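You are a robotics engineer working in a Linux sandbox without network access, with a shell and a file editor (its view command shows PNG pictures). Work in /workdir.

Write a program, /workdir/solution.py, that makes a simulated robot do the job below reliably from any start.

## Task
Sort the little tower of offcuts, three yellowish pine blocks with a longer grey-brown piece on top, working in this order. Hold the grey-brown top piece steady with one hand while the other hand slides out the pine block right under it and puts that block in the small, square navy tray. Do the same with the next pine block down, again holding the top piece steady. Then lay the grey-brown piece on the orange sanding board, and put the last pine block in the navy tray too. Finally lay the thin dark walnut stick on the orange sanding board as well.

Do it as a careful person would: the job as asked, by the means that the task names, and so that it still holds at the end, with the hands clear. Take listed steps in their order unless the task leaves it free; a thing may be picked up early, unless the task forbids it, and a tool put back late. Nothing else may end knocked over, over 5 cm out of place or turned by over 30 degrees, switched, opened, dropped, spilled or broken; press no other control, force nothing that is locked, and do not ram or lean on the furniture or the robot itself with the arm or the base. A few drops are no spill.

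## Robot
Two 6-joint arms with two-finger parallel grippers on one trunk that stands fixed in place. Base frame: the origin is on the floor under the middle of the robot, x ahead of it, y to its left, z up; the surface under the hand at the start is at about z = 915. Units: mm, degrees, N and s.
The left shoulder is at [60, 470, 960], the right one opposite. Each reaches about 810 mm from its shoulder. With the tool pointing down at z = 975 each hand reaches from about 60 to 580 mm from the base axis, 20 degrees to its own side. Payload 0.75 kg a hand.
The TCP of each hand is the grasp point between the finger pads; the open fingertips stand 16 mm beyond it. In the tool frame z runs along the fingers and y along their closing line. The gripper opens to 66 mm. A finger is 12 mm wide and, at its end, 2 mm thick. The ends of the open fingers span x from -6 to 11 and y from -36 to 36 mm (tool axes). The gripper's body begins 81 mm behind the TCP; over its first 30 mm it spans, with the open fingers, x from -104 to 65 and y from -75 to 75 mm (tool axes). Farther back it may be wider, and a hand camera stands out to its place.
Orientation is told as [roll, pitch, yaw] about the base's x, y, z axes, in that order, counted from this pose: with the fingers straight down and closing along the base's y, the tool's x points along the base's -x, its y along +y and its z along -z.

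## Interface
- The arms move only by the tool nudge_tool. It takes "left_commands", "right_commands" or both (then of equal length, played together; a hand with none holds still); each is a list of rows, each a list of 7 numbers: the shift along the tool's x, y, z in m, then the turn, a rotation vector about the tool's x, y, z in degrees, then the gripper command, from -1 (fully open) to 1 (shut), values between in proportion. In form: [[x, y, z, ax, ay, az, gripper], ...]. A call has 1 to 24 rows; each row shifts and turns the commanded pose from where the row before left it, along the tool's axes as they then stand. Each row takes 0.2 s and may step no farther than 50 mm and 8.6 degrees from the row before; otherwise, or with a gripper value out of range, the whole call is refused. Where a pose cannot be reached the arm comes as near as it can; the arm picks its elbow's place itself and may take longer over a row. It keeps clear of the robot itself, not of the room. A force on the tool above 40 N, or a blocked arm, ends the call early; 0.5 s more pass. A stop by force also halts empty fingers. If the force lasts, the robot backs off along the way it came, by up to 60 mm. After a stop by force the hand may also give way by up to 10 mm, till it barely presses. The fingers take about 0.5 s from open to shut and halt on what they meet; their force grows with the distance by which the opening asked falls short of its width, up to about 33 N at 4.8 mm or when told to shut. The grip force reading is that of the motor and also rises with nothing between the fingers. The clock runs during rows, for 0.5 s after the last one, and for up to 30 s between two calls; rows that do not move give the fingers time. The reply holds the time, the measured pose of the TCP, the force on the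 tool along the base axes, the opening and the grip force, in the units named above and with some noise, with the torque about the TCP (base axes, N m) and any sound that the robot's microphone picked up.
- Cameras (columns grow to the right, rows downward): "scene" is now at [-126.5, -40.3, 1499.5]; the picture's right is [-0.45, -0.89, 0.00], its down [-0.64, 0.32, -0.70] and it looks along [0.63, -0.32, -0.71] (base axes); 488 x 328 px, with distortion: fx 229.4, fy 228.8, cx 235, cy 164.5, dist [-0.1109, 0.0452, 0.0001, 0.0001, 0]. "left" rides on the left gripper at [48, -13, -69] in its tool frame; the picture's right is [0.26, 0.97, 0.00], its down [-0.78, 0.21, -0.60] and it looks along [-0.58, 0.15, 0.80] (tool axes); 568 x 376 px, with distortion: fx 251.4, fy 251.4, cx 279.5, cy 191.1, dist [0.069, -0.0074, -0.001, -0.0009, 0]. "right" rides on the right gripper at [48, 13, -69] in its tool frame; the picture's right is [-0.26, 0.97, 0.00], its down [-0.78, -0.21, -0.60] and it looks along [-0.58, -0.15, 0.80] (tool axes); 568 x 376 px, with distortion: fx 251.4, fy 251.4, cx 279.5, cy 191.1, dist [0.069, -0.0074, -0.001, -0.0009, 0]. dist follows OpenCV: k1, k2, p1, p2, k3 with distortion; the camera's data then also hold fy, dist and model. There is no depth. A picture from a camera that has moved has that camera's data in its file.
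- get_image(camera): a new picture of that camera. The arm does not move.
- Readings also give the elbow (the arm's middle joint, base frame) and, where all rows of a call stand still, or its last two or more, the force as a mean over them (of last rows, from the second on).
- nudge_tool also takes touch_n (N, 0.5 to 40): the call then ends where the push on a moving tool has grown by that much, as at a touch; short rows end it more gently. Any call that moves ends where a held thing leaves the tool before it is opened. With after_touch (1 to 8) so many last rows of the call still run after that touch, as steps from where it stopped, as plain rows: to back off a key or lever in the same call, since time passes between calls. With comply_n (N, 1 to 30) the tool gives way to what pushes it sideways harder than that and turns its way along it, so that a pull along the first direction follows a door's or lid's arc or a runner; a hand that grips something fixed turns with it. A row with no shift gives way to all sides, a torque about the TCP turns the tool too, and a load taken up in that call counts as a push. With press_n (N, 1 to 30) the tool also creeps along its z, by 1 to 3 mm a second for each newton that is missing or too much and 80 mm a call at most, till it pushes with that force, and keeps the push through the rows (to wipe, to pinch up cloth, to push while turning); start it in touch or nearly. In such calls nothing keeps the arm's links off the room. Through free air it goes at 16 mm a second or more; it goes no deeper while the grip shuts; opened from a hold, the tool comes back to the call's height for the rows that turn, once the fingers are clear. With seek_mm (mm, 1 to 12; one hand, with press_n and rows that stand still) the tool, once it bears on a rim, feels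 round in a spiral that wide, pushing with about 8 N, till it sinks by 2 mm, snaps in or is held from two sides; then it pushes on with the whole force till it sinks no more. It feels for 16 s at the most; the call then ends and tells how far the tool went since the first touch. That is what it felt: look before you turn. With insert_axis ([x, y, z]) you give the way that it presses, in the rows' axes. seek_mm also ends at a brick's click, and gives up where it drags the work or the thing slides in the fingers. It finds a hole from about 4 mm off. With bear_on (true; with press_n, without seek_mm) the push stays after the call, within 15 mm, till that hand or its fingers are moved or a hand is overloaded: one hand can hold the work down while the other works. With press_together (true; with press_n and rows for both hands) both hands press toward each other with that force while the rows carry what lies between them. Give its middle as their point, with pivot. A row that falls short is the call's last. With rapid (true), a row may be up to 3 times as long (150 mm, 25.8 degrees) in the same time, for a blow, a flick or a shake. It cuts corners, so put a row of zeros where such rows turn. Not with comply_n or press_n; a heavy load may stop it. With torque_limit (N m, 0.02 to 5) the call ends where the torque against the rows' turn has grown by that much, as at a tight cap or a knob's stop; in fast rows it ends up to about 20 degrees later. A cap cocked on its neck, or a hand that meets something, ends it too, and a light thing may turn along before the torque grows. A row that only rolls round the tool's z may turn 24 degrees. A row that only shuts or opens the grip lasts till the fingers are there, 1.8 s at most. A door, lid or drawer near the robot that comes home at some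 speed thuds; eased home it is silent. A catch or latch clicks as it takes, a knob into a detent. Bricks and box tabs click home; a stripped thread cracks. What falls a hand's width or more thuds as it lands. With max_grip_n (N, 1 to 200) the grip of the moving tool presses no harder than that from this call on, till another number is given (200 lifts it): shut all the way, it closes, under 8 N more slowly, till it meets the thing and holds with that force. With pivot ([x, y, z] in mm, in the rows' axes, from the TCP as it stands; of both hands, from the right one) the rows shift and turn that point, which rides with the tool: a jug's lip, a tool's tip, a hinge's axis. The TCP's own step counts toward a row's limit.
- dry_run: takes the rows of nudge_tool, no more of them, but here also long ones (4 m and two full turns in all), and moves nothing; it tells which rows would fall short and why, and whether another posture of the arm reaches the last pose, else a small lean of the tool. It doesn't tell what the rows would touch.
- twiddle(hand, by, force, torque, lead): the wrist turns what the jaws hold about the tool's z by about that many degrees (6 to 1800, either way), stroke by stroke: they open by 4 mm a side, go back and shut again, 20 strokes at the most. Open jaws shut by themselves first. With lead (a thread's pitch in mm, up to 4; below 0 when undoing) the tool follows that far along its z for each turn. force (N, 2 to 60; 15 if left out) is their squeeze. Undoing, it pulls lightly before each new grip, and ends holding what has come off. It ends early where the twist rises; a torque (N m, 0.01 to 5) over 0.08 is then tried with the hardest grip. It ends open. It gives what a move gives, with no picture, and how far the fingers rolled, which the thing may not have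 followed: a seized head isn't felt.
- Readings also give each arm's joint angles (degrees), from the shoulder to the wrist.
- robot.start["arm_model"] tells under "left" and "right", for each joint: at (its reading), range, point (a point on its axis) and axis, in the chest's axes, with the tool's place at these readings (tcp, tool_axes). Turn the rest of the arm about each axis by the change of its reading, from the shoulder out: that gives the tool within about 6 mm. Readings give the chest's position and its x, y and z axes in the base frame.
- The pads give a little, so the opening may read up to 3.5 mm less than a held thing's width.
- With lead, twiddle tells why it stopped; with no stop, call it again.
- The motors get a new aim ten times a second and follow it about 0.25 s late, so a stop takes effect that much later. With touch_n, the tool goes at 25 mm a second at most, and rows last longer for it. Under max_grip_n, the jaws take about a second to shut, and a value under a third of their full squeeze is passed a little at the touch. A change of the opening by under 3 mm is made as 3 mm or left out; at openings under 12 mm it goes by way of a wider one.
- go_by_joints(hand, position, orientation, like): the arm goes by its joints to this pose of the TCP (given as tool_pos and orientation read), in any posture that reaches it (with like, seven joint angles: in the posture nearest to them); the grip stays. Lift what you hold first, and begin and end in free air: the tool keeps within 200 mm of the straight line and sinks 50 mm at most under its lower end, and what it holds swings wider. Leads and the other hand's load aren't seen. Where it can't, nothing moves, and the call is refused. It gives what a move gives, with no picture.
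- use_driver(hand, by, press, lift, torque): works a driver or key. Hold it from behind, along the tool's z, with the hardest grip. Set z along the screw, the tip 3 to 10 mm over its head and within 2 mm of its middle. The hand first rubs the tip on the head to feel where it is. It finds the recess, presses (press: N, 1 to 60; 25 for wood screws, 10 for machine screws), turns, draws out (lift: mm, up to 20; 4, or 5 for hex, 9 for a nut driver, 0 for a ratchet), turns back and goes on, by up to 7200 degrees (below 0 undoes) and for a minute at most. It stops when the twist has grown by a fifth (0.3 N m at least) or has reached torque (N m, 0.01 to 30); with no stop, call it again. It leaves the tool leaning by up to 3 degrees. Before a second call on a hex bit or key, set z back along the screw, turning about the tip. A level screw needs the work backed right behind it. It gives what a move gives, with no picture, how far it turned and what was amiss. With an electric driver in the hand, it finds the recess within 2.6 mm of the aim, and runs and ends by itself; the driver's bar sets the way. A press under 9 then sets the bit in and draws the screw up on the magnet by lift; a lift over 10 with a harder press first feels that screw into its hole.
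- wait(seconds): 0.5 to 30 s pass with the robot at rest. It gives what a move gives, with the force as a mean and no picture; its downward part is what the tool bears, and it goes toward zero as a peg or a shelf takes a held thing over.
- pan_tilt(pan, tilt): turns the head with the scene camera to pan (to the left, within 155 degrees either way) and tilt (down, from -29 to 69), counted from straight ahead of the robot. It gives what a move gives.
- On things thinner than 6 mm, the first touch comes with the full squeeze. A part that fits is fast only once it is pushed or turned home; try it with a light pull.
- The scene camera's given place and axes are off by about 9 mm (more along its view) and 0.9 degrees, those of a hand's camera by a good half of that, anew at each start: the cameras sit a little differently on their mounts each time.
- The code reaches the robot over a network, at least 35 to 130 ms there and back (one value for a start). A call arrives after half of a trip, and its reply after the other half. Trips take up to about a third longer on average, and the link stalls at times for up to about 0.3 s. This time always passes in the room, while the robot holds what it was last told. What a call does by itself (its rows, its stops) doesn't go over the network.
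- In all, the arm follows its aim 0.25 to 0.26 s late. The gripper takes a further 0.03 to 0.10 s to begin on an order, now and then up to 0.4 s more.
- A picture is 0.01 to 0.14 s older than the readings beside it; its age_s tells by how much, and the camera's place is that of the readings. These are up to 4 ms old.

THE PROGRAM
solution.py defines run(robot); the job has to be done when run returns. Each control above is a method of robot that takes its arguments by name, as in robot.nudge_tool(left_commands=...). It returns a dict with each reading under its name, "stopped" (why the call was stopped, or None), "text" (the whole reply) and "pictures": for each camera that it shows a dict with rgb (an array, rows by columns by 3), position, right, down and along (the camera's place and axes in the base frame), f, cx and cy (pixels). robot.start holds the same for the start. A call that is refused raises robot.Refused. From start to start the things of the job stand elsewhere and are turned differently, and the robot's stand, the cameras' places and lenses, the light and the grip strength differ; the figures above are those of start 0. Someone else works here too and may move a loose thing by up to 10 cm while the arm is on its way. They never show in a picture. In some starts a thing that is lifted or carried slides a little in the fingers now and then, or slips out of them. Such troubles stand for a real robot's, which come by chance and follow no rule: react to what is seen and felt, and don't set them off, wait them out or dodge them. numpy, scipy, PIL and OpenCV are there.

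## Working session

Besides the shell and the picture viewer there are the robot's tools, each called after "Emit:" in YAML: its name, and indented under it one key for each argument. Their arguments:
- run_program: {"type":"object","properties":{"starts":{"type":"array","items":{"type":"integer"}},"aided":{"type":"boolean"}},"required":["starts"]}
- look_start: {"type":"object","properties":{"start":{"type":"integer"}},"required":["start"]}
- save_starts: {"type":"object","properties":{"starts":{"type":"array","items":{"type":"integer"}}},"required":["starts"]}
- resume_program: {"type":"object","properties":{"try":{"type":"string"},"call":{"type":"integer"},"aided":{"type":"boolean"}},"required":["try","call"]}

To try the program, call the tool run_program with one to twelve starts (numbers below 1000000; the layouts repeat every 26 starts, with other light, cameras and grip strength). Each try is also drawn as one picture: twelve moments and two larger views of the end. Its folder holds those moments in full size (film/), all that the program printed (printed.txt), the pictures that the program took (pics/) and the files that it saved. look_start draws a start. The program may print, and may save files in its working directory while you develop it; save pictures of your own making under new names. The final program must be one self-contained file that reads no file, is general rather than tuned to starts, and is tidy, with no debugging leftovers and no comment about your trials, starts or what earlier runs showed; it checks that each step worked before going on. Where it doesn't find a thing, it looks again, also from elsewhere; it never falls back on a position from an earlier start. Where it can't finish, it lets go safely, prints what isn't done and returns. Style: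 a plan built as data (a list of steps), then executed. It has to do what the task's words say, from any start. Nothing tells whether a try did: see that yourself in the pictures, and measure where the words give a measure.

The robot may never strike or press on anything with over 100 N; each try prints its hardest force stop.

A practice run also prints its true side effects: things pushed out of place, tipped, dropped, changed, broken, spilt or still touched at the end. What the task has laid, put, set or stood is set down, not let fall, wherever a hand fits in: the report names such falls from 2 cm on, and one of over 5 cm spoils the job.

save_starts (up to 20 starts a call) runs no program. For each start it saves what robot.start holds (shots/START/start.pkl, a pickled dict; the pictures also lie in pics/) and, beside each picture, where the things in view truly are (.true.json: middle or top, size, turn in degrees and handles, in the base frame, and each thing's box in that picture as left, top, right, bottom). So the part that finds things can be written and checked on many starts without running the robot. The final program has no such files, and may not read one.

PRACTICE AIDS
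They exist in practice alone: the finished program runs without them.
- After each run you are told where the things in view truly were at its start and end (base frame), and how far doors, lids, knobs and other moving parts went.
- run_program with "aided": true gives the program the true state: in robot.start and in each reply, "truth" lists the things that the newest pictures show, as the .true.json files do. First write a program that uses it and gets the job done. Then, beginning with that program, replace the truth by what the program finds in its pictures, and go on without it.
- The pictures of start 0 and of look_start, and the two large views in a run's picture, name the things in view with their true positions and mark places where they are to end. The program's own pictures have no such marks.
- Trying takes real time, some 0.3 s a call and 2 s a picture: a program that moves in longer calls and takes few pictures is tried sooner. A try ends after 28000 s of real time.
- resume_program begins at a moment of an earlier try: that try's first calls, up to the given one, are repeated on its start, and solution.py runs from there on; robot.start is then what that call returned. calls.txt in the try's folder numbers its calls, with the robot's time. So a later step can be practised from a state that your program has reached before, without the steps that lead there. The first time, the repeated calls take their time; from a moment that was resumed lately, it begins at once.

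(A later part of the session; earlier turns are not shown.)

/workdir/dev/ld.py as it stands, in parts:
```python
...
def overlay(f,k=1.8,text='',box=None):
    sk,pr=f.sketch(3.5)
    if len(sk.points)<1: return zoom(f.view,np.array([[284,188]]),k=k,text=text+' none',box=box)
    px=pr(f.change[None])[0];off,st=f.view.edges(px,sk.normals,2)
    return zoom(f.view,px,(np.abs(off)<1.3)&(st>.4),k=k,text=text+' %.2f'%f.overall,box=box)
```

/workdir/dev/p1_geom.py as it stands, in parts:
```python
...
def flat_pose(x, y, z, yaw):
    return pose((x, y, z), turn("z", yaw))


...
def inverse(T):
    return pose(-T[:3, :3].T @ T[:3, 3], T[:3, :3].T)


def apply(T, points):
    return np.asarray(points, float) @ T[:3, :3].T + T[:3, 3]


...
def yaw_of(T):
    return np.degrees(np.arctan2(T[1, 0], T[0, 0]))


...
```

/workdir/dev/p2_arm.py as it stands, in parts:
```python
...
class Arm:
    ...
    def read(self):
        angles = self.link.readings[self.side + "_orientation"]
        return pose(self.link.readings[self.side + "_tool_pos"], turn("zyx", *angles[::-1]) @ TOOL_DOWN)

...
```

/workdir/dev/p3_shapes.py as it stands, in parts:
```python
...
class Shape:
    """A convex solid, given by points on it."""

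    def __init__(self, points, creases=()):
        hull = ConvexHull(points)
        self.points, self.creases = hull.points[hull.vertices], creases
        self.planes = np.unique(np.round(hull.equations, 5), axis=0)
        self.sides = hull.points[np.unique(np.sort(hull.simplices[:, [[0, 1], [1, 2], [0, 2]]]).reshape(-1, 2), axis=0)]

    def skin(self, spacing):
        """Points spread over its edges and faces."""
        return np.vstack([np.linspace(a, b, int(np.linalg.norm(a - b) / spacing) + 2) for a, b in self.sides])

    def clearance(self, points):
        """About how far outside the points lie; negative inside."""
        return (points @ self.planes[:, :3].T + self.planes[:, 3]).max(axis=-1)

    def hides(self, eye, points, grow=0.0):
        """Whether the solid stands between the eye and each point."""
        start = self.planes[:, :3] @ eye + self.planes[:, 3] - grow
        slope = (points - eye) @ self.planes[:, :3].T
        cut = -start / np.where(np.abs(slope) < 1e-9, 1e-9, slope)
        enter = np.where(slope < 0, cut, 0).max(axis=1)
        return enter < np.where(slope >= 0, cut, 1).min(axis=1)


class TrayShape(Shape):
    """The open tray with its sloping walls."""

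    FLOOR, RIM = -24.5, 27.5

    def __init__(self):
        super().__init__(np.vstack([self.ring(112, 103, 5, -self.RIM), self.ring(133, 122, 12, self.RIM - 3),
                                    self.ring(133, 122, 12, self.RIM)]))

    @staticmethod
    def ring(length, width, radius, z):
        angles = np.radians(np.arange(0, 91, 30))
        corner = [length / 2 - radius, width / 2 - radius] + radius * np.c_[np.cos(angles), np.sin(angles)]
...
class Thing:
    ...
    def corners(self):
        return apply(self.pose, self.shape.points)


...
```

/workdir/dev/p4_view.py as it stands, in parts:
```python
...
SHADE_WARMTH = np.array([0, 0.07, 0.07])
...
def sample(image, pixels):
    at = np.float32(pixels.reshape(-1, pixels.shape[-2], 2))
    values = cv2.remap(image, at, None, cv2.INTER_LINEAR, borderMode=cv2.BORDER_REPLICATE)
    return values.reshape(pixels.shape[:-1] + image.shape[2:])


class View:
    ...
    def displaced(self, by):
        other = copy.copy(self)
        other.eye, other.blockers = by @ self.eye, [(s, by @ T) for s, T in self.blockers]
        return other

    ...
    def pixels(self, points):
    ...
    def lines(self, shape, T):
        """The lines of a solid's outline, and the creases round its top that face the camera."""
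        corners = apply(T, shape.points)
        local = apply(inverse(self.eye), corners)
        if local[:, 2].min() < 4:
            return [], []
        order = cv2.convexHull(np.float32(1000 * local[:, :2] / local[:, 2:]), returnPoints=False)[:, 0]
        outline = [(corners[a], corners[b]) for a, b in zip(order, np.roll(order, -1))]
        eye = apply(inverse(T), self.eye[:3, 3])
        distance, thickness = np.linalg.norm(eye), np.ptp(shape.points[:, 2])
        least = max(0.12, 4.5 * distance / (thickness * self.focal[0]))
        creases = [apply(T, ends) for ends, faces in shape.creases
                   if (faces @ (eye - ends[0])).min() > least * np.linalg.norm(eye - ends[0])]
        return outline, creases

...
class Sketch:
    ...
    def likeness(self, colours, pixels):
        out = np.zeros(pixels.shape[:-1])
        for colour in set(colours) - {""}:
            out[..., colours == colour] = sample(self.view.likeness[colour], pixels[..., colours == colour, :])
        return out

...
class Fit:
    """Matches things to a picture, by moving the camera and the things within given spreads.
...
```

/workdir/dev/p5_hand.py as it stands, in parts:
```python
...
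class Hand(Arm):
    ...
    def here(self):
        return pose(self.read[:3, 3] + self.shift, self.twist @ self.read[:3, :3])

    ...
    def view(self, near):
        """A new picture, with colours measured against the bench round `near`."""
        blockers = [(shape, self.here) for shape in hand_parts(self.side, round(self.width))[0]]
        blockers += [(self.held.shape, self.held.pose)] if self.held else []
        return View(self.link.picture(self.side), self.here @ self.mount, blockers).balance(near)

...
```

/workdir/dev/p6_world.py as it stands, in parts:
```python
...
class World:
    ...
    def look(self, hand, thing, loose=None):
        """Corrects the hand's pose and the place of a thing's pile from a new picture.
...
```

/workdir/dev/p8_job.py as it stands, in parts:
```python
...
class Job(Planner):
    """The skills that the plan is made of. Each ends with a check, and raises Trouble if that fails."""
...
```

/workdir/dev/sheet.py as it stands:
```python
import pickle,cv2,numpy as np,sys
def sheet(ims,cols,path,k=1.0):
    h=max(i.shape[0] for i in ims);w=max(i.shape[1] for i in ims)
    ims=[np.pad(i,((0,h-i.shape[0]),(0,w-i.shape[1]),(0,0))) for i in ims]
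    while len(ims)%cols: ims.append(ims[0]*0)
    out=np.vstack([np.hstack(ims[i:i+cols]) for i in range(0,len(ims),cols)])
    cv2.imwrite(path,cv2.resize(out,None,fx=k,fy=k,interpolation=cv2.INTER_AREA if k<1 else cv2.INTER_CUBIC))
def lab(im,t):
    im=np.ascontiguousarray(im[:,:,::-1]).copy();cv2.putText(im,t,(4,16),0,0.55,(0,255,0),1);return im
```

View /workdir/runs/010_start0/film.png

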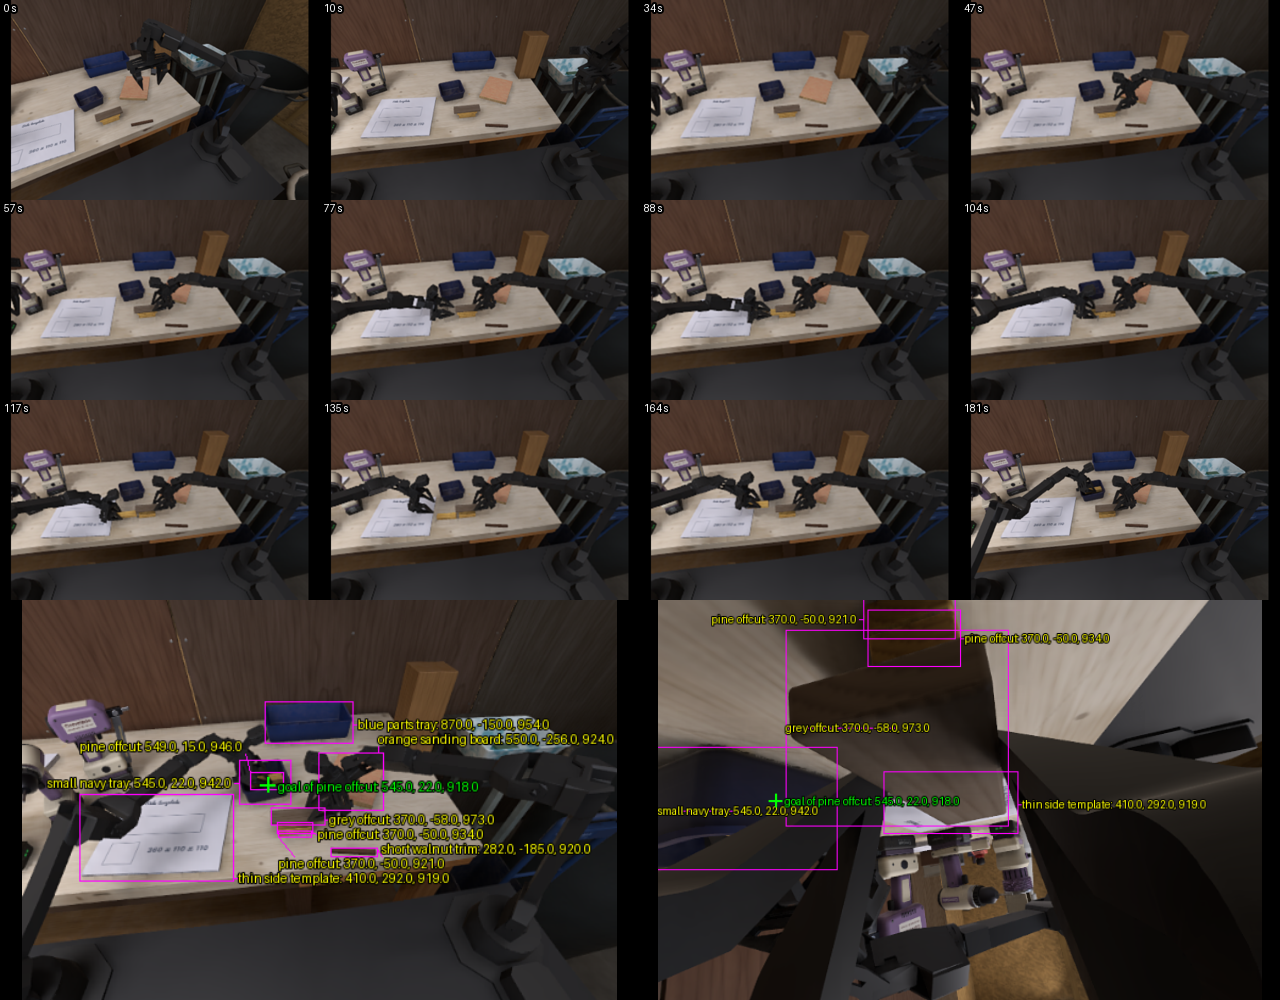

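```bash
cd /workdir; cat > sh.py <<'EOF'
import sys,glob,cv2,numpy as np
sys.path.insert(0,'/workdir/dev');from sheet import sheet
run=glob.glob('/workdir/runs/%s*'%sys.argv[1]);assert len(run)==1,run
fs=[f for c in sys.argv[2:] for f in sorted(glob.glob(run[0]+'/fit_%03d_*.jpg'%int(c)))]
cols=1 if len(fs)==1 else 2 if len(fs)<=4 else 3
sheet([cv2.imread(f) for f in fs],cols,'/workdir/v/s.png',{1:1,2:0.8,3:0.6}[cols])
EOF
python sh.py 010 16 113 116 124; sed -n '/^7[2-9] /p;/^8[0-9] /p;/^11[4-9] /p;/^12[0-9] /p' runs/010_start0/moves.txt
```

```text
72 105.4 left nudge_tool 3 [366.7  12.  950.1] h-90.7 d49.9 r-0.7 aim-read [ 1.5 -1.1 16.2] w 28.9 F [5.5, -3.7, 0.8]
73 106.8 left nudge_tool 4 [366.   12.5 951.7] h-90.8 d50.1 r-1.0 aim-read [ 2.  -1.7 30.8] w 28.9 F [-0.6, -0.9, -9.5]
74 110.4 left nudge_tool 15 [367.6  87.9 951.4] h-89.2 d50.1 r-0.1 aim-read [ 0.   0.6 21.1] w 28.9 F [13.0, -13.3, -3.1]
76 112.5 left nudge_tool 6 [368.4  85.1 934.4] h-88.3 d48.8 r0.1 aim-read [-1.9  0.3 -4.6] w 28.9 F [4.8, 1.1, 15.0]
77 113.7 left nudge_tool 3 [368.3  85.2 934.4] h-88.5 d48.8 r0.2 aim-read [-5.2  1.4 -8.7] w 28.9 F [-2.7, 3.1, 9.0]
78 114.8 left nudge_tool 3 [368.3  84.9 934.4] h-88.8 d48.8 r0.5 aim-read [ -4.9   2.1 -12.6] w 28.9 F [4.8, 1.1, 16.3]
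79 116.0 left nudge_tool 3 [368.4  85.1 934.3] h-88.0 d48.9 r-0.0 aim-read [ -8.6   3.  -16.9] w 28.9 F [9.1, -3.0, 18.7]
80 117.2 left nudge_tool 3 [368.4  85.1 934.3] h-88.1 d48.9 r-0.0 aim-read [-10.4   3.8 -19.1] w 28.9 F [7.6, -1.0, 18.5]
81 118.4 left nudge_tool 3 [368.3  85.  934.4] h-88.6 d48.9 r0.3 aim-read [-11.8   4.  -20.1] w 28.9 F [11.6, -5.5, 20.1]
82 119.1 left nudge_tool 1 [368.2  85.  934.6] h-88.7 d48.9 r0.6 aim-read [-2.2  0.   4.8] w 28.9 F [5.8, -2.5, 4.3]
83 120.9 left nudge_tool 6 [368.4  84.9 934.3] h-88.6 d48.3 r0.6 aim-read [ -8.2   3.  -22.5] w 28.9 F [7.9, 1.3, 28.5]
84 121.7 left nudge_tool 1 [368.1  85.1 934.6] h-88.9 d48.4 r0.9 aim-read [-2.  -0.2  4.7] w 28.9 F [0.1, 0.6, 3.1]
85 123.5 left nudge_tool 3 [368.3  85.2 934.8] h-88.7 d48.5 r0.7 aim-read [-2.2 -0.3  4.5] w 38.8 F [-4.8, 2.3, -1.8]
86 125.7 left nudge_tool 3 [368.4  84.8 935.3] h-88.8 d48.3 r0.9 aim-read [-2.3  0.1  4. ] w 49.8 F [0.8, -1.3, 0.7]
87 127.8 left nudge_tool 8 [365.7 113.6 969.1] h-89.6 d49.7 r0.6 aim-read [ 1.6 -0.5 23.2] w 49.8 F [-0.2, -1.2, -9.7]
88 129.2 left nudge_tool 3 [366.  113.5 970.6] h-89.5 d49.6 r0.7 aim-read [ 1.3 -0.4 21.7] w 65.7 F [6.4, -3.2, -5.5]
89 134.8 left nudge_tool 6 [ 365.7  113.2 1016.8] h-89.9 d49.8 r1.1 aim-read [-1.7  0.4 23.5] w 65.7 F [1.4, -0.8, -10.2]
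114 170.2 left nudge_tool 6 [ 558.4    5.5 1019.3] h-78.1 d44.3 r1.0 aim-read [-1.4 -1.4 11.2] w 28.9 F [-13.9, 9.8, -2.7]
115 171.0 left nudge_tool 1 [ 558.3    5.1 1023.9] h-78.1 d44.0 r1.2 aim-read [-1.6  1.  19.8] w 28.9 F [-2.0, 0.9, 0.2]
117 174.3 left nudge_tool 11 [559.9   6.2 948.6] h-77.8 d44.6 r1.1 aim-read [-0.4 -0.1 32.3] w 28.9 F [7.1, -5.8, -3.3]
118 175.5 left nudge_tool 3 [559.2   5.7 954.7] h-77.9 d44.4 r0.9 aim-read [-0.5 -0.5 22.7] w 28.9 F [-16.7, 11.7, -6.8]
119 176.6 left nudge_tool 3 [559.3   5.6 954.7] h-78.0 d44.4 r1.0 aim-read [-0.7  0.3 18.3] w 28.9 F [2.8, -1.9, 1.7]
120 177.8 left nudge_tool 3 [558.4   6.3 954.1] h-78.4 d44.8 r1.1 aim-read [ 0.1 -0.1 16.6] w 28.9 F [-4.6, 3.7, -0.3]
121 179.0 left nudge_tool 3 [558.6   5.8 946.6] h-78.0 d44.7 r0.8 aim-read [-0.2 -0.2 22.9] w 28.9 F [15.7, -11.6, 4.2]
122 180.2 left nudge_tool 3 [559.3   6.3 952.3] h-78.1 d44.7 r1.0 aim-read [-0.2 -0.4 23.4] w 28.9 F [-17.1, 10.9, -5.3]
123 181.0 left nudge_tool 1 [559.3   6.3 952.5] h-78.0 d44.7 r1.1 aim-read [-0.1 -0.2 21.9] w 28.9 F [5.1, -3.8, 0.4]
```

View /workdir/v/s.png

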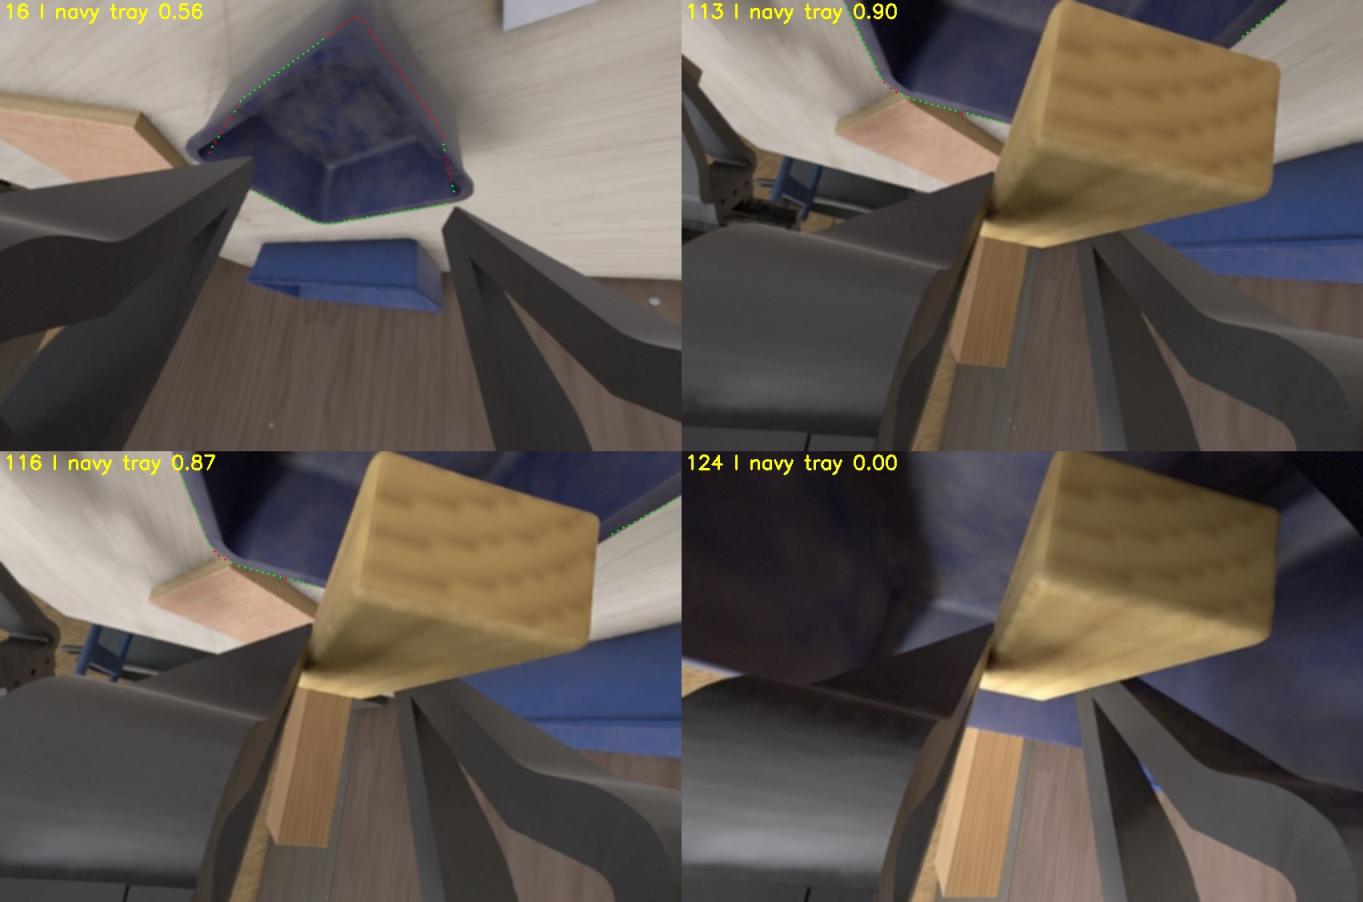

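```bash
cd /workdir; sed -n '1,60p' runs/010_start0/moves.txt | cut -c1-140
```

```text
2 1.1 left go_by_joints 0 [ 300.   470.3 1158.5] h0.1 d89.6 r0.3 aim-read None w 66.1 F [-0.3, 1.3, -4.0]
3 3.0 left nudge_tool 7 [ 230.4  399.9 1179. ] h-19.6 d89.7 r-0.2 aim-read [-5.4  0.8  3.4] w 66.1 F [10.7, -3.1, 9.4]
4 3.8 left nudge_tool 1 [ 230.2  399.5 1178.9] h-19.7 d89.7 r-0.2 aim-read [-1.   0.9  3.4] w 66.1 F [0.9, -2.1, -0.4]
6 4.8 right go_by_joints 0 [ 272.7 -226.5 1157.6] h-0.1 d89.6 r-0.2 aim-read None w 66.1 F [-1.0, -1.0, -3.3]
7 7.9 right nudge_tool 13 [ 200.2 -449.8 1179.9] h9.8 d89.7 r-0.3 aim-read [-4.  -1.9  1.3] w 66.1 F [8.6, 2.4, 9.6]
8 8.7 right nudge_tool 1 [ 200.1 -449.9 1179.8] h9.7 d89.8 r-0.2 aim-read [-0.6 -0.1  2.4] w 66.1 F [0.3, 2.1, 0.8]
11 21.5 left nudge_tool 20 [ 301.1   54.3 1035. ] h-60.1 d55.0 r0.5 aim-read [-0.  -1.   2.1] w 66.1 F [-0.7, 1.5, 5.5]
12 22.2 left nudge_tool 1 [ 301.1   54.1 1035. ] h-60.0 d55.0 r0.5 aim-read [ 0.1 -0.1 13.1] w 66.1 F [2.0, -3.8, 1.0]
14 25.7 left nudge_tool 11 [ 481.1   83.5 1035.3] h-42.6 d54.9 r-0.2 aim-read [ 2.5 -0.3  8.8] w 66.1 F [-15.0, 12.2, -6.2]
15 26.5 left nudge_tool 1 [ 481.3   83.6 1035.7] h-42.7 d54.9 r-0.2 aim-read [-0.4  0.2 17.5] w 66.1 F [-0.5, 0.0, -1.6]
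17 33.9 left nudge_tool 22 [ 230.2  399.4 1178.9] h-20.0 d89.7 r0.0 aim-read [-4.9  2.8  4.3] w 66.1 F [8.9, -4.9, 9.3]
18 34.7 left nudge_tool 1 [ 230.1  399.4 1178.9] h-19.9 d89.7 r0.0 aim-read [-1.1  0.6  3.8] w 66.1 F [-1.5, 1.5, -5.5]
19 35.9 right nudge_tool 3 [ 200.3 -449.9 1180.1] h9.7 d89.7 r-0.2 aim-read [-0.8 -0.1  2.1] w 66.1 F [0.9, 0.7, -0.2]
20 40.5 right nudge_tool 20 [ 367.6 -132.3 1040.7] h90.3 d50.3 r0.3 aim-read [0.4 2.6 4.5] w 66.1 F [-3.7, -5.2, 1.1]
21 41.3 right nudge_tool 1 [ 368.5 -132.7 1041. ] h90.3 d50.1 r0.2 aim-read [-0.1  0.5 12.4] w 66.1 F [-4.4, -1.2, -3.1]
23 43.1 right nudge_tool 3 [ 368.3 -135.4 1045.1] h91.9 d49.1 r-1.0 aim-read [-0.4  0.5 12. ] w 66.1 F [-3.7, -1.4, -3.7]
24 45.5 right nudge_tool 9 [ 369.9  -99.9 1005.4] h90.0 d49.8 r-0.2 aim-read [1.4 3.1 7. ] w 66.1 F [-8.6, -8.8, -1.2]
25 46.7 right nudge_tool 3 [ 368.8 -100.4 1003.9] h89.7 d50.5 r-0.2 aim-read [-1.   0.8 13.4] w 66.1 F [-1.8, -2.3, -3.9]
26 47.5 right nudge_tool 1 [ 369.  -100.9 1004.2] h89.8 d50.5 r-0.1 aim-read [ 1.2  0.7 13.6] w 66.1 F [-4.0, -2.1, -2.7]
28 49.8 right nudge_tool 6 [369.  -85.2 980.1] h90.0 d49.6 r-0.6 aim-read [-0.1  0.9  2.4] w 66.1 F [3.5, 1.7, 5.8]
29 51.0 right nudge_tool 3 [368.9 -86.4 977.8] h89.8 d50.3 r-0.5 aim-read [-0.2  1.9 14.6] w 66.1 F [0.5, 0.2, -3.5]
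30 51.7 right nudge_tool 1 [369.1 -87.  977.9] h89.8 d50.4 r-0.5 aim-read [ 1.2  1.3 13.7] w 66.1 F [-3.6, -1.4, -4.0]
32 53.5 right nudge_tool 3 [368.2 -86.9 977.8] h89.9 d50.5 r-0.2 aim-read [ 1.7  2.1 14.6] w 66.1 F [-7.9, -5.1, -5.6]
33 54.7 right nudge_tool 3 [368.2 -85.7 979.1] h90.1 d50.0 r-0.2 aim-read [ 2.   1.3 14.1] w 66.1 F [-3.4, -0.4, -2.6]
34 55.5 right nudge_tool 1 [368.3 -85.7 979.3] h90.1 d50.0 r-0.2 aim-read [ 1.4  0.8 13.8] w 66.1 F [-2.6, -0.6, -2.7]
36 57.4 right nudge_tool 3 [368.7 -86.6 980.1] h90.1 d50.0 r-0.1 aim-read [ 0.9  1.7 13.1] w 38.8 F [-2.0, -1.2, -0.5]
37 59.0 right nudge_tool 5 [367.9 -87.  983.9] h90.3 d50.4 r0.2 aim-read [ 1.7  1.  24.9] w 38.8 F [-2.2, -0.5, -9.9]
38 60.4 right nudge_tool 4 [371.3 -95.3 984.9] h90.0 d47.4 r-0.2 aim-read [ 0.1 -0.5 19.1] w 38.8 F [15.0, 12.8, -0.1]
39 61.5 right nudge_tool 3 [368.3 -93.8 983.1] h90.2 d47.9 r-0.1 aim-read [-0.   1.4 13.6] w 38.8 F [5.6, 2.7, -1.5]
40 62.3 right nudge_tool 1 [368.  -93.7 983.1] h90.1 d48.0 r-0.1 aim-read [ 1.1  0.8 13.2] w 38.8 F [1.6, 2.9, -2.3]
42 64.5 left nudge_tool 3 [ 229.9  399.5 1180.3] h-20.0 d89.9 r0.1 aim-read [-0.9  0.5  2.4] w 46.0 F [1.8, 0.9, 1.9]
43 70.5 left nudge_tool 24 [ 368.1   64.9 1029.4] h-90.4 d25.2 r0.1 aim-read [ 2.7 -3.9  8.7] w 46.0 F [1.3, 1.9, 5.6]
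44 71.5 left nudge_tool 2 [ 369.    63.  1030.2] h-90.0 d24.7 r0.3 aim-read [ 1.8 -2.   7.9] w 46.0 F [-9.4, 8.4, 0.5]
45 72.8 left nudge_tool 4 [ 369.2   63.5 1018. ] h-89.6 d25.0 r0.4 aim-read [-1.1 -0.2  1.5] w 46.0 F [1.7, 0.7, 6.0]
46 73.6 left nudge_tool 1 [ 369.1   63.5 1017.9] h-89.6 d25.0 r0.2 aim-read [-0.2 -0.1 14.5] w 46.0 F [-0.5, 0.3, -2.6]
48 77.0 left nudge_tool 10 [367.8  26.4 971.2] h-89.8 d24.9 r0.1 aim-read [ 1.9 -2.9  7.2] w 46.0 F [-10.2, 11.1, 2.4]
49 77.7 left nudge_tool 1 [367.6  26.5 970.9] h-89.7 d25.1 r-0.0 aim-read [ 0.9 -0.9 15.8] w 46.0 F [-2.3, 0.6, -2.4]
51 79.7 left nudge_tool 5 [368.2   8.5 953. ] h-90.0 d25.0 r-0.1 aim-read [ 1.5 -2.6  7.3] w 46.0 F [-10.1, 12.1, 2.6]
52 80.6 left nudge_tool 1 [367.7   8.5 952.2] h-90.0 d25.3 r-0.3 aim-read [ 1.4 -1.  16.9] w 46.0 F [-2.2, 2.6, -1.7]
54 82.4 left nudge_tool 3 [368.3   8.2 953.3] h-90.1 d24.9 r-0.1 aim-read [ 1.2 -0.8 15.9] w 28.9 F [-4.0, 2.0, 0.0]
55 83.7 left nudge_tool 4 [369.2   7.2 955.5] h-90.0 d24.9 r-0.3 aim-read [ 0.9 -0.7 29.6] w 28.9 F [2.9, -3.2, -7.6]
56 86.5 left nudge_tool 11 [367.2  40.1 954.3] h-90.1 d25.0 r-0.2 aim-read [ 0.2  1.1 23.9] w 28.9 F [12.5, -11.8, -6.5]
57 87.7 left nudge_tool 3 [367.3  40.1 954.1] h-90.2 d24.9 r0.3 aim-read [-0.5 -0.5  6.1] w 28.9 F [5.6, -1.9, 3.4]
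58 90.1 left nudge_tool 3 [367.4  40.  954.4] h-90.3 d24.7 r0.5 aim-read [-0.6 -0.4  5.8] w 38.8 F [1.3, -1.2, 1.3]
59 91.5 left nudge_tool 3 [367.5  40.  954.6] h-90.2 d24.6 r0.6 aim-read [-0.7 -0.4  5.6] w 49.8 F [1.1, -2.7, 1.6]
60 93.2 left nudge_tool 6 [367.9  57.8 968.6] h-90.2 d24.6 r0.3 aim-read [-1.   1.5 21.1] w 49.8 F [11.8, -10.7, -5.9]
62 96.1 left nudge_tool 9 [367.2  43.1 973.4] h-90.2 d49.6 r0.0 aim-read [ 0.3 -3.   8.3] w 49.8 F [-12.1, 12.3, -2.9]
63 97.7 left nudge_tool 5 [366.9  26.5 964.4] h-90.3 d49.8 r0.2 aim-read [ 2.5 -3.4  7.8] w 49.8 F [-10.2, 11.4, -0.3]
64 98.5 left nudge_tool 1 [366.7  26.7 964.3] h-90.4 d50.0 r0.1 aim-read [ 1.  -1.  15.9] w 49.8 F [-2.7, 1.9, -3.3]
66 100.6 left nudge_tool 5 [367.   11.3 949.8] h-90.1 d50.2 r0.1 aim-read [ 2.2 -3.7  8.7] w 49.8 F [-9.2, 11.4, 1.3]
67 101.4 left nudge_tool 1 [368.   10.9 949.8] h-89.8 d50.1 r0.2 aim-read [ 0.1 -0.5 16.6] w 49.8 F [3.2, -3.3, -1.6]
69 102.9 left nudge_tool 3 [366.6  11.9 949.5] h-90.6 d49.9 r-0.6 aim-read [ 1.6  0.1 16.5] w 49.8 F [3.3, -4.6, -0.3]
70 103.7 left nudge_tool 1 [366.9  12.1 949.5] h-90.5 d49.9 r-0.6 aim-read [ 1.  -1.1 16.6] w 49.8 F [1.8, -2.8, -0.2]
72 105.4 left nudge_tool 3 [366.7  12.  950.1] h-90.7 d49.9 r-0.7 aim-read [ 1.5 -1.1 16.2] w 28.9 F [5.5, -3.7, 0.8]
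73 106.8 left nudge_tool 4 [366.   12.5 951.7] h-90.8 d50.1 r-1.0 aim-read [ 2.  -1.7 30.8] w 28.9 F [-0.6, -0.9, -9.5]
74 110.4 left nudge_tool 15 [367.6  87.9 951.4] h-89.2 d50.1 r-0.1 aim-read [ 0.   0.6 21.1] w 28.9 F [13.0, -13.3, -3.1]
76 112.5 left nudge_tool 6 [368.4  85.1 934.4] h-88.3 d48.8 r0.1 aim-read [-1.9  0.3 -4.6] w 28.9 F [4.8, 1.1, 15.0]
77 113.7 left nudge_tool 3 [368.3  85.2 934.4] h-88.5 d48.8 r0.2 aim-read [-5.2  1.4 -8.7] w 28.9 F [-2.7, 3.1, 9.0]
78 114.8 left nudge_tool 3 [368.3  84.9 934.4] h-88.8 d48.8 r0.5 aim-read [ -4.9   2.1 -12.6] w 28.9 F [4.8, 1.1, 16.3]
79 116.0 left nudge_tool 3 [368.4  85.1 934.3] h-88.0 d48.9 r-0.0 aim-read [ -8.6   3.  -16.9] w 28.9 F [9.1, -3.0, 18.7]
```

```bash
cd /workdir; ls runs/010_start0/pics | head -12; head -20 runs/010_start0/calls.txt | cut -c1-160; cat > dev/replay.py <<'EOF'
exec(open('/workdir/dev/ld.py').read())
import json
from PIL import Image
class Rb:
    start={s+k:v for s in('left','right') for k,v in(('_tool_pos',[0,0,0]),('_orientation',[0,0,0]),('_width',66))}
def recs(run):
    d=glob.glob('/workdir/runs/%s*'%run); assert len(d)==1,d
    out=pickle.load(open(d[0]+'/rec.pkl','rb'))
    for r in out: r['dir']=d[0]
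    return out
def restore(r):
    j=Job(Rb()); by={t.name:t for t in j.things}; st=r['state']
    j.link.readings=dict(st['readings']); j.scene_shift=st['scene_shift']
    for n,(rest,host,holder,doubt,size) in st['things'].items():
        t=by[n]; t.rest,t.host,t.holder,t.doubt=rest,by.get(host),holder and getattr(j,holder),doubt
    for s,(mount,shift,twist,at,held,in_hand) in st['hands'].items():
        h=getattr(j,s); h.mount,h.shift,h.twist,h.checked_at,h.held,h.in_hand=mount,shift,twist,at,by.get(held),in_hand
    pic=dict(r['pic']); pic['rgb']=np.array(Image.open(r['dir']+'/pics/%03d_%s.png'%(r['call'],r['side'])).convert('RGB'))
    j.link.picture=lambda cam:pic
    return j,getattr(j,r['side']),by[r['thing']],{by[n]:s for n,s in r['loose'].items()}
def rec(run,call): return [r for r in recs(run) if r['call']==call][0]
FULL=(0,0,568,376)
EOF
cat > /tmp/a.py <<'EOF'
exec(open('/workdir/dev/replay.py').read())
j,h,t,l=restore(rec('010',16))
v=h.view(t.place)
ims=[lab(v.rgb.astype('uint8'),'rgb'),lab(np.repeat((255*v.likeness['navy']).astype('uint8')[...,None],3,2),'navy')]
sheet(ims,2,'/workdir/v/s.png',1.2)
b=np.median(v.rgb[60:140,440:560].reshape(-1,3),0);print(b)
for p in((240,35),(200,80),(335,50),(360,95),(375,125),(290,8),(280,80),(250,150),(400,90),(180,60)):
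    c=v.rgb[p[1],p[0]];r,g,bl=np.log((c+3)/(b+3));print(p,c,np.round(np.array([g,r-g,g-bl])+g*SHADE_WARMTH,2).tolist())
EOF
python /tmp/a.py
```

```text
000_left.json
000_left.png
000_right.json
000_right.png
000_scene.json
000_scene.png
001_left.json
001_left.png
005_right.json
005_right.png
011_scene.json
011_scene.png
1 0.1 s get_image
2 1.1 s go_by_joints
3 3.0 s nudge_tool
4 3.8 s nudge_tool
5 3.9 s get_image
6 4.8 s go_by_joints
7 7.9 s nudge_tool
8 8.7 s nudge_tool
9 10.0 s pan_tilt
10 10.0 s get_image
11 21.5 s nudge_tool
12 22.2 s nudge_tool
13 22.3 s get_image
14 25.7 s nudge_tool
15 26.5 s nudge_tool
16 26.5 s get_image
17 33.9 s nudge_tool
18 34.7 s nudge_tool
19 35.9 s nudge_tool
20 40.5 s nudge_toolTraceback (most recent call last):
  File "/tmp/a.py", line 2, in <module>
    j,h,t,l=restore(rec('010',16))
            ~~~~~~~^^^^^^^^^^^^^^^
  File "<string>", line 18, in restore
    fp = builtins.open(filename, "rb")
FileNotFoundError: [Errno 2] No such file or directory: '/workdir/runs/010_start0/pics/016_left.png'
```

```bash
cd /workdir; ls runs/010_start0/pics | grep png | tr '\n' ' '; grep -n get_image runs/010_start0/calls.txt | cut -d' ' -f1 | tr '\n' ' '; cat runs/010_start0/pics/001_left.json
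```

```text
000_left.png 000_right.png 000_scene.png 001_left.png 005_right.png 011_scene.png 015_left.png 018_left.png 027_right.png 033_right.png 038_right.png 042_right.png 049_right.png 057_left.png 061_left.png 064_left.png 075_left.png 080_left.png 083_left.png 087_left.png 092_left.png 115_left.png 123_left.png 128_left.png 136_left.png 139_left.png 148_left.png 1:1 5:5 10:10 13:13 16:16 22:22 27:27 31:31 35:35 41:41 47:47 50:50 53:53 61:61 65:65 68:68 71:71 75:75 95:95 102:102 106:106 113:113 116:116 124:124 {"position": [253.3, 456.8, 1227.6], "right": [-0.2573, 0.9663, 0.0031], "down": [0.7792, 0.2056, 0.5921], "along": [0.5716, 0.1547, -0.8058], "f": 251.4, "cx": 279.5, "cy": 191.1, "fy": 251.4, "dist": [0.069, -0.0074, -0.001, -0.0009, 0], "model": "radial", "age_s": 0.019}
```

```bash
cd /workdir; python - <<'EOF'
s=open('dev/replay.py').read()
s=s.replace("""np.array(Image.open(r['dir']+'/pics/%03d_%s.png'%(r['call'],r['side'])).convert('RGB'))""","rgb_of(r['dir'],r['call'])")
s=s.replace("def restore(r):","""def rgb_of(d,call):
    calls=[int(l.split()[0]) for l in open(d+'/calls.txt') if 'get_image' in l]
    files=sorted((f for f in glob.glob(d+'/pics/*.png') if not os.path.basename(f).startswith('000')),key=lambda f:int(os.path.basename(f).split('_')[0]))
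    assert len(calls)==len(files),(len(calls),len(files))
    return np.array(Image.open(files[calls.index(call)]).convert('RGB'))
def restore(r):""")
open('dev/replay.py','w').write(s)
EOF
python /tmp/a.py
```

```text
[158.4 147.9 135.3]
(240, 35) [77.9 73.7 72.8] [-0.68, -0.06, -0.12]
(200, 80) [75.9 71.5 74.2] [-0.71, -0.06, -0.17]
(335, 50) [48.7 45.4 49.6] [-1.14, -0.08, -0.25]
(360, 95) [53.7 50.5 55.2] [-1.04, -0.08, -0.24]
(375, 125) [54.3 51.2 56.5] [-1.02, -0.08, -0.25]
(290, 8) [49.  47.7 55.1] [-1.09, -0.12, -0.3]
(280, 80) [29.8 27.6 38.9] [-1.59, -0.11, -0.51]
(250, 150) [20.6 21.  38.5] [-1.84, -0.21, -0.76]
(400, 90) [102.5  94.5  85.6] [-0.44, -0.02, -0.02]
(180, 60) [139.3 129.4 118.4] [-0.13, -0.0, -0.01]
```

View /workdir/v/s.png

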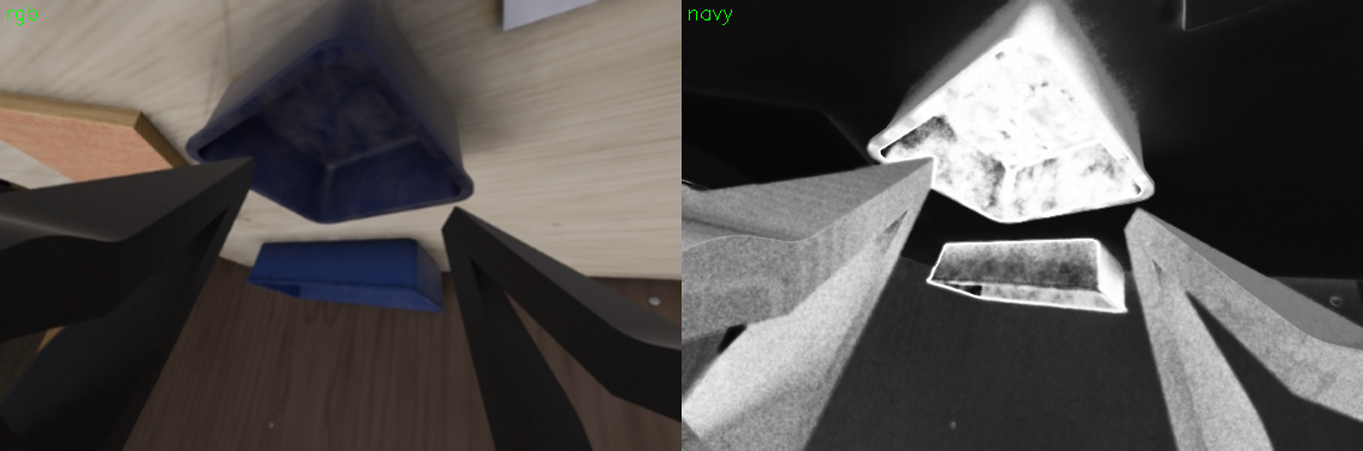

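```bash
cd /workdir; cat > /tmp/a.py <<'EOF'
exec(open('/workdir/dev/replay.py').read())
r=rec('010',16)
j,h,t,l=restore(r)
print(t.place,yaw_of(t.pose),t.doubt,h.doubt,[x for x in r['truth'] if 'navy' in x['name']])
v=h.view(t.place)
t.rest=flat_pose(543.3,19.8,942.5,100)
f=Fit(v,h.here[:3,3],h.doubt/2,[([t],np.zeros(6))],[]).run(())
print(f.change,f.overall,f.merit)
sheet([overlay(f,k=3.5,box=(130,0,300,200))],1,'/workdir/v/s.png')
EOF
python /tmp/a.py
```

```text
[547.9  23.  942.5] -80.07668237609236 16.0 [5.  5.  5.  1.6 1.6 1.6] [{'name': 'small navy tray', 'top': [545.0, 24.0, 918.0], 'size': [106.0, 96.0], 'yaw': 101.0}, {'name': 'small navy tray', 'centre': [545.0, 24.0, 942.0], 'size': [130.0, 120.0, 55.0], 'yaw': 101.0, 'tilt': 0, 'foot_top_z': [915.0, 970.0]}]
[-0.5  1.1  2.6  0.7 -0.5 -0.1  0.   0.   0.   0.   0.   0. ] 0.3799835304318035 0.34874174194701485
```

View /workdir/v/s.png

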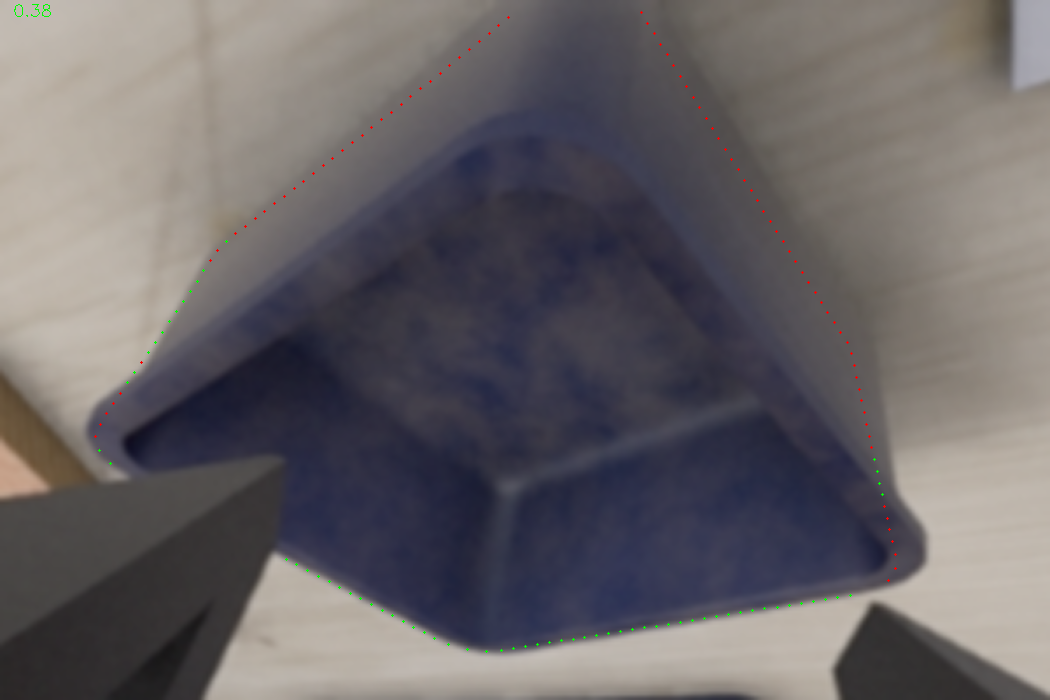

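```bash
cd /workdir; python - <<'EOF'
import re
def sub(f,a,b):
    s=open(f).read(); assert s.count(a)==1,(f,a,s.count(a)); open(f,'w').write(s.replace(a,b))
sub('dev/p3_shapes.py','''    """A convex solid, given by points on it."""

''','''    """A convex solid, given by points on it. From close by its outline is sharp above SHARP_ABOVE."""

    SHARP_ABOVE = -np.inf

''')
sub('dev/p3_shapes.py','''    """The open tray with its sloping walls."""

    FLOOR, RIM = -24.5, 27.5
''','''    """The open tray. Its sloping walls mirror the bench, which blurs their outline."""

    FLOOR, RIM, SHARP_ABOVE = -24.5, 27.5, 20.0
''')
sub('dev/p4_view.py','''        outline = [(corners[a], corners[b]) for a, b in zip(order, np.roll(order, -1))]
        eye = apply(inverse(T), self.eye[:3, 3])
        distance, thickness = np.linalg.norm(eye), np.ptp(shape.points[:, 2])
''','''        eye = apply(inverse(T), self.eye[:3, 3])
        distance, thickness = np.linalg.norm(eye), np.ptp(shape.points[:, 2])
        sharp = (shape.points[:, 2] > shape.SHARP_ABOVE) | (distance > 500)
        outline = [(corners[a], corners[b]) for a, b in zip(order, np.roll(order, -1)) if sharp[a] and sharp[b]]
''')
EOF
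cat > /tmp/a.py <<'EOF'
exec(open('/workdir/dev/replay.py').read())
ims=[]
for c in (16,):
  for k in (0,1):
    r=rec('010',c)
    j,h,t,l=restore(r)
    if k: t.rest=flat_pose(543.3,21.8,942.5,101);t.doubt=0.1
    f=j.look(h,t)
    print(f.change,f.overall,f.merit,t.place,yaw_of(t.pose))
    ims.append(overlay(f,k=2.3,box=(130,0,300,200)))
sheet(ims,2,'/workdir/v/s.png')
EOF
python /tmp/a.py
```

```text
[ 0.2 -0.4 -0.3  0.4 -0.3  0.2  4.9  1.4  0.   0.   0.   0.6] 0.9485503020248375 1.131427232425234 [550.1  18.4 942.5] -79.47844624535934
[ 4.2  0.2  1.6  0.2  0.   0.1 -0.  -0.   0.   0.   0.  -0. ] 0.9163866681779773 1.1205267651102175 [543.3  21.8 942.5] 100.97318419457781
```

View /workdir/v/s.png

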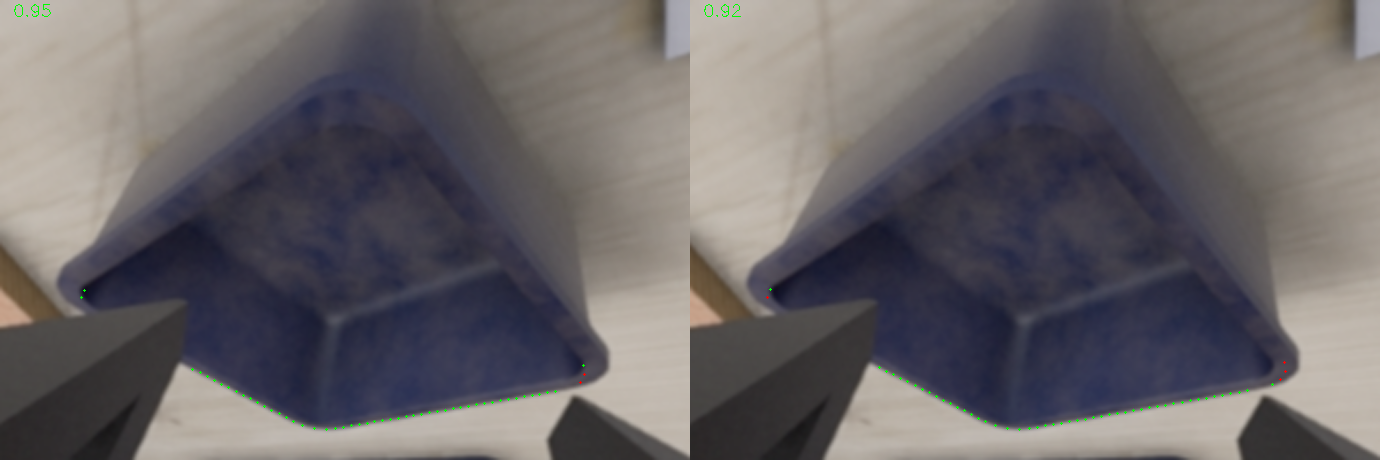

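```bash
cd /workdir; cat > /tmp/a.py <<'EOF'
exec(open('/workdir/dev/replay.py').read())
ims=[]
for c in (13,22,27,47,95,16):
    r=rec('010',c)
    j,h,t,l=restore(r)
    if c==16: v=h.view(t.place)
    else:
        f=j.look(h,t,l); v=f.view.displaced(f.camera_move)
    T=flat_pose(545-1.7,24-2.1,970,101)
    g=np.mgrid[-100:100:0.5,-100:100:0.5].transpose(1,2,0)
    P=apply(T,np.dstack([g,0*g[...,0]]))
    im=(255*(sample(v.rgb,v.pixels(P)).clip(0,255)/255)**.6).astype('uint8').copy()
    ring=TrayShape.ring(133,122,12,0)
    cv2.polylines(im,[cv2.convexHull(np.int32((ring[:,1::-1]+100)*2))],True,(0,255,0),1)
    ims.append(lab(im,str(c)))
sheet(ims,3,'/workdir/v/s.png')
EOF
python /tmp/a.py
```

```text
(no output)
```

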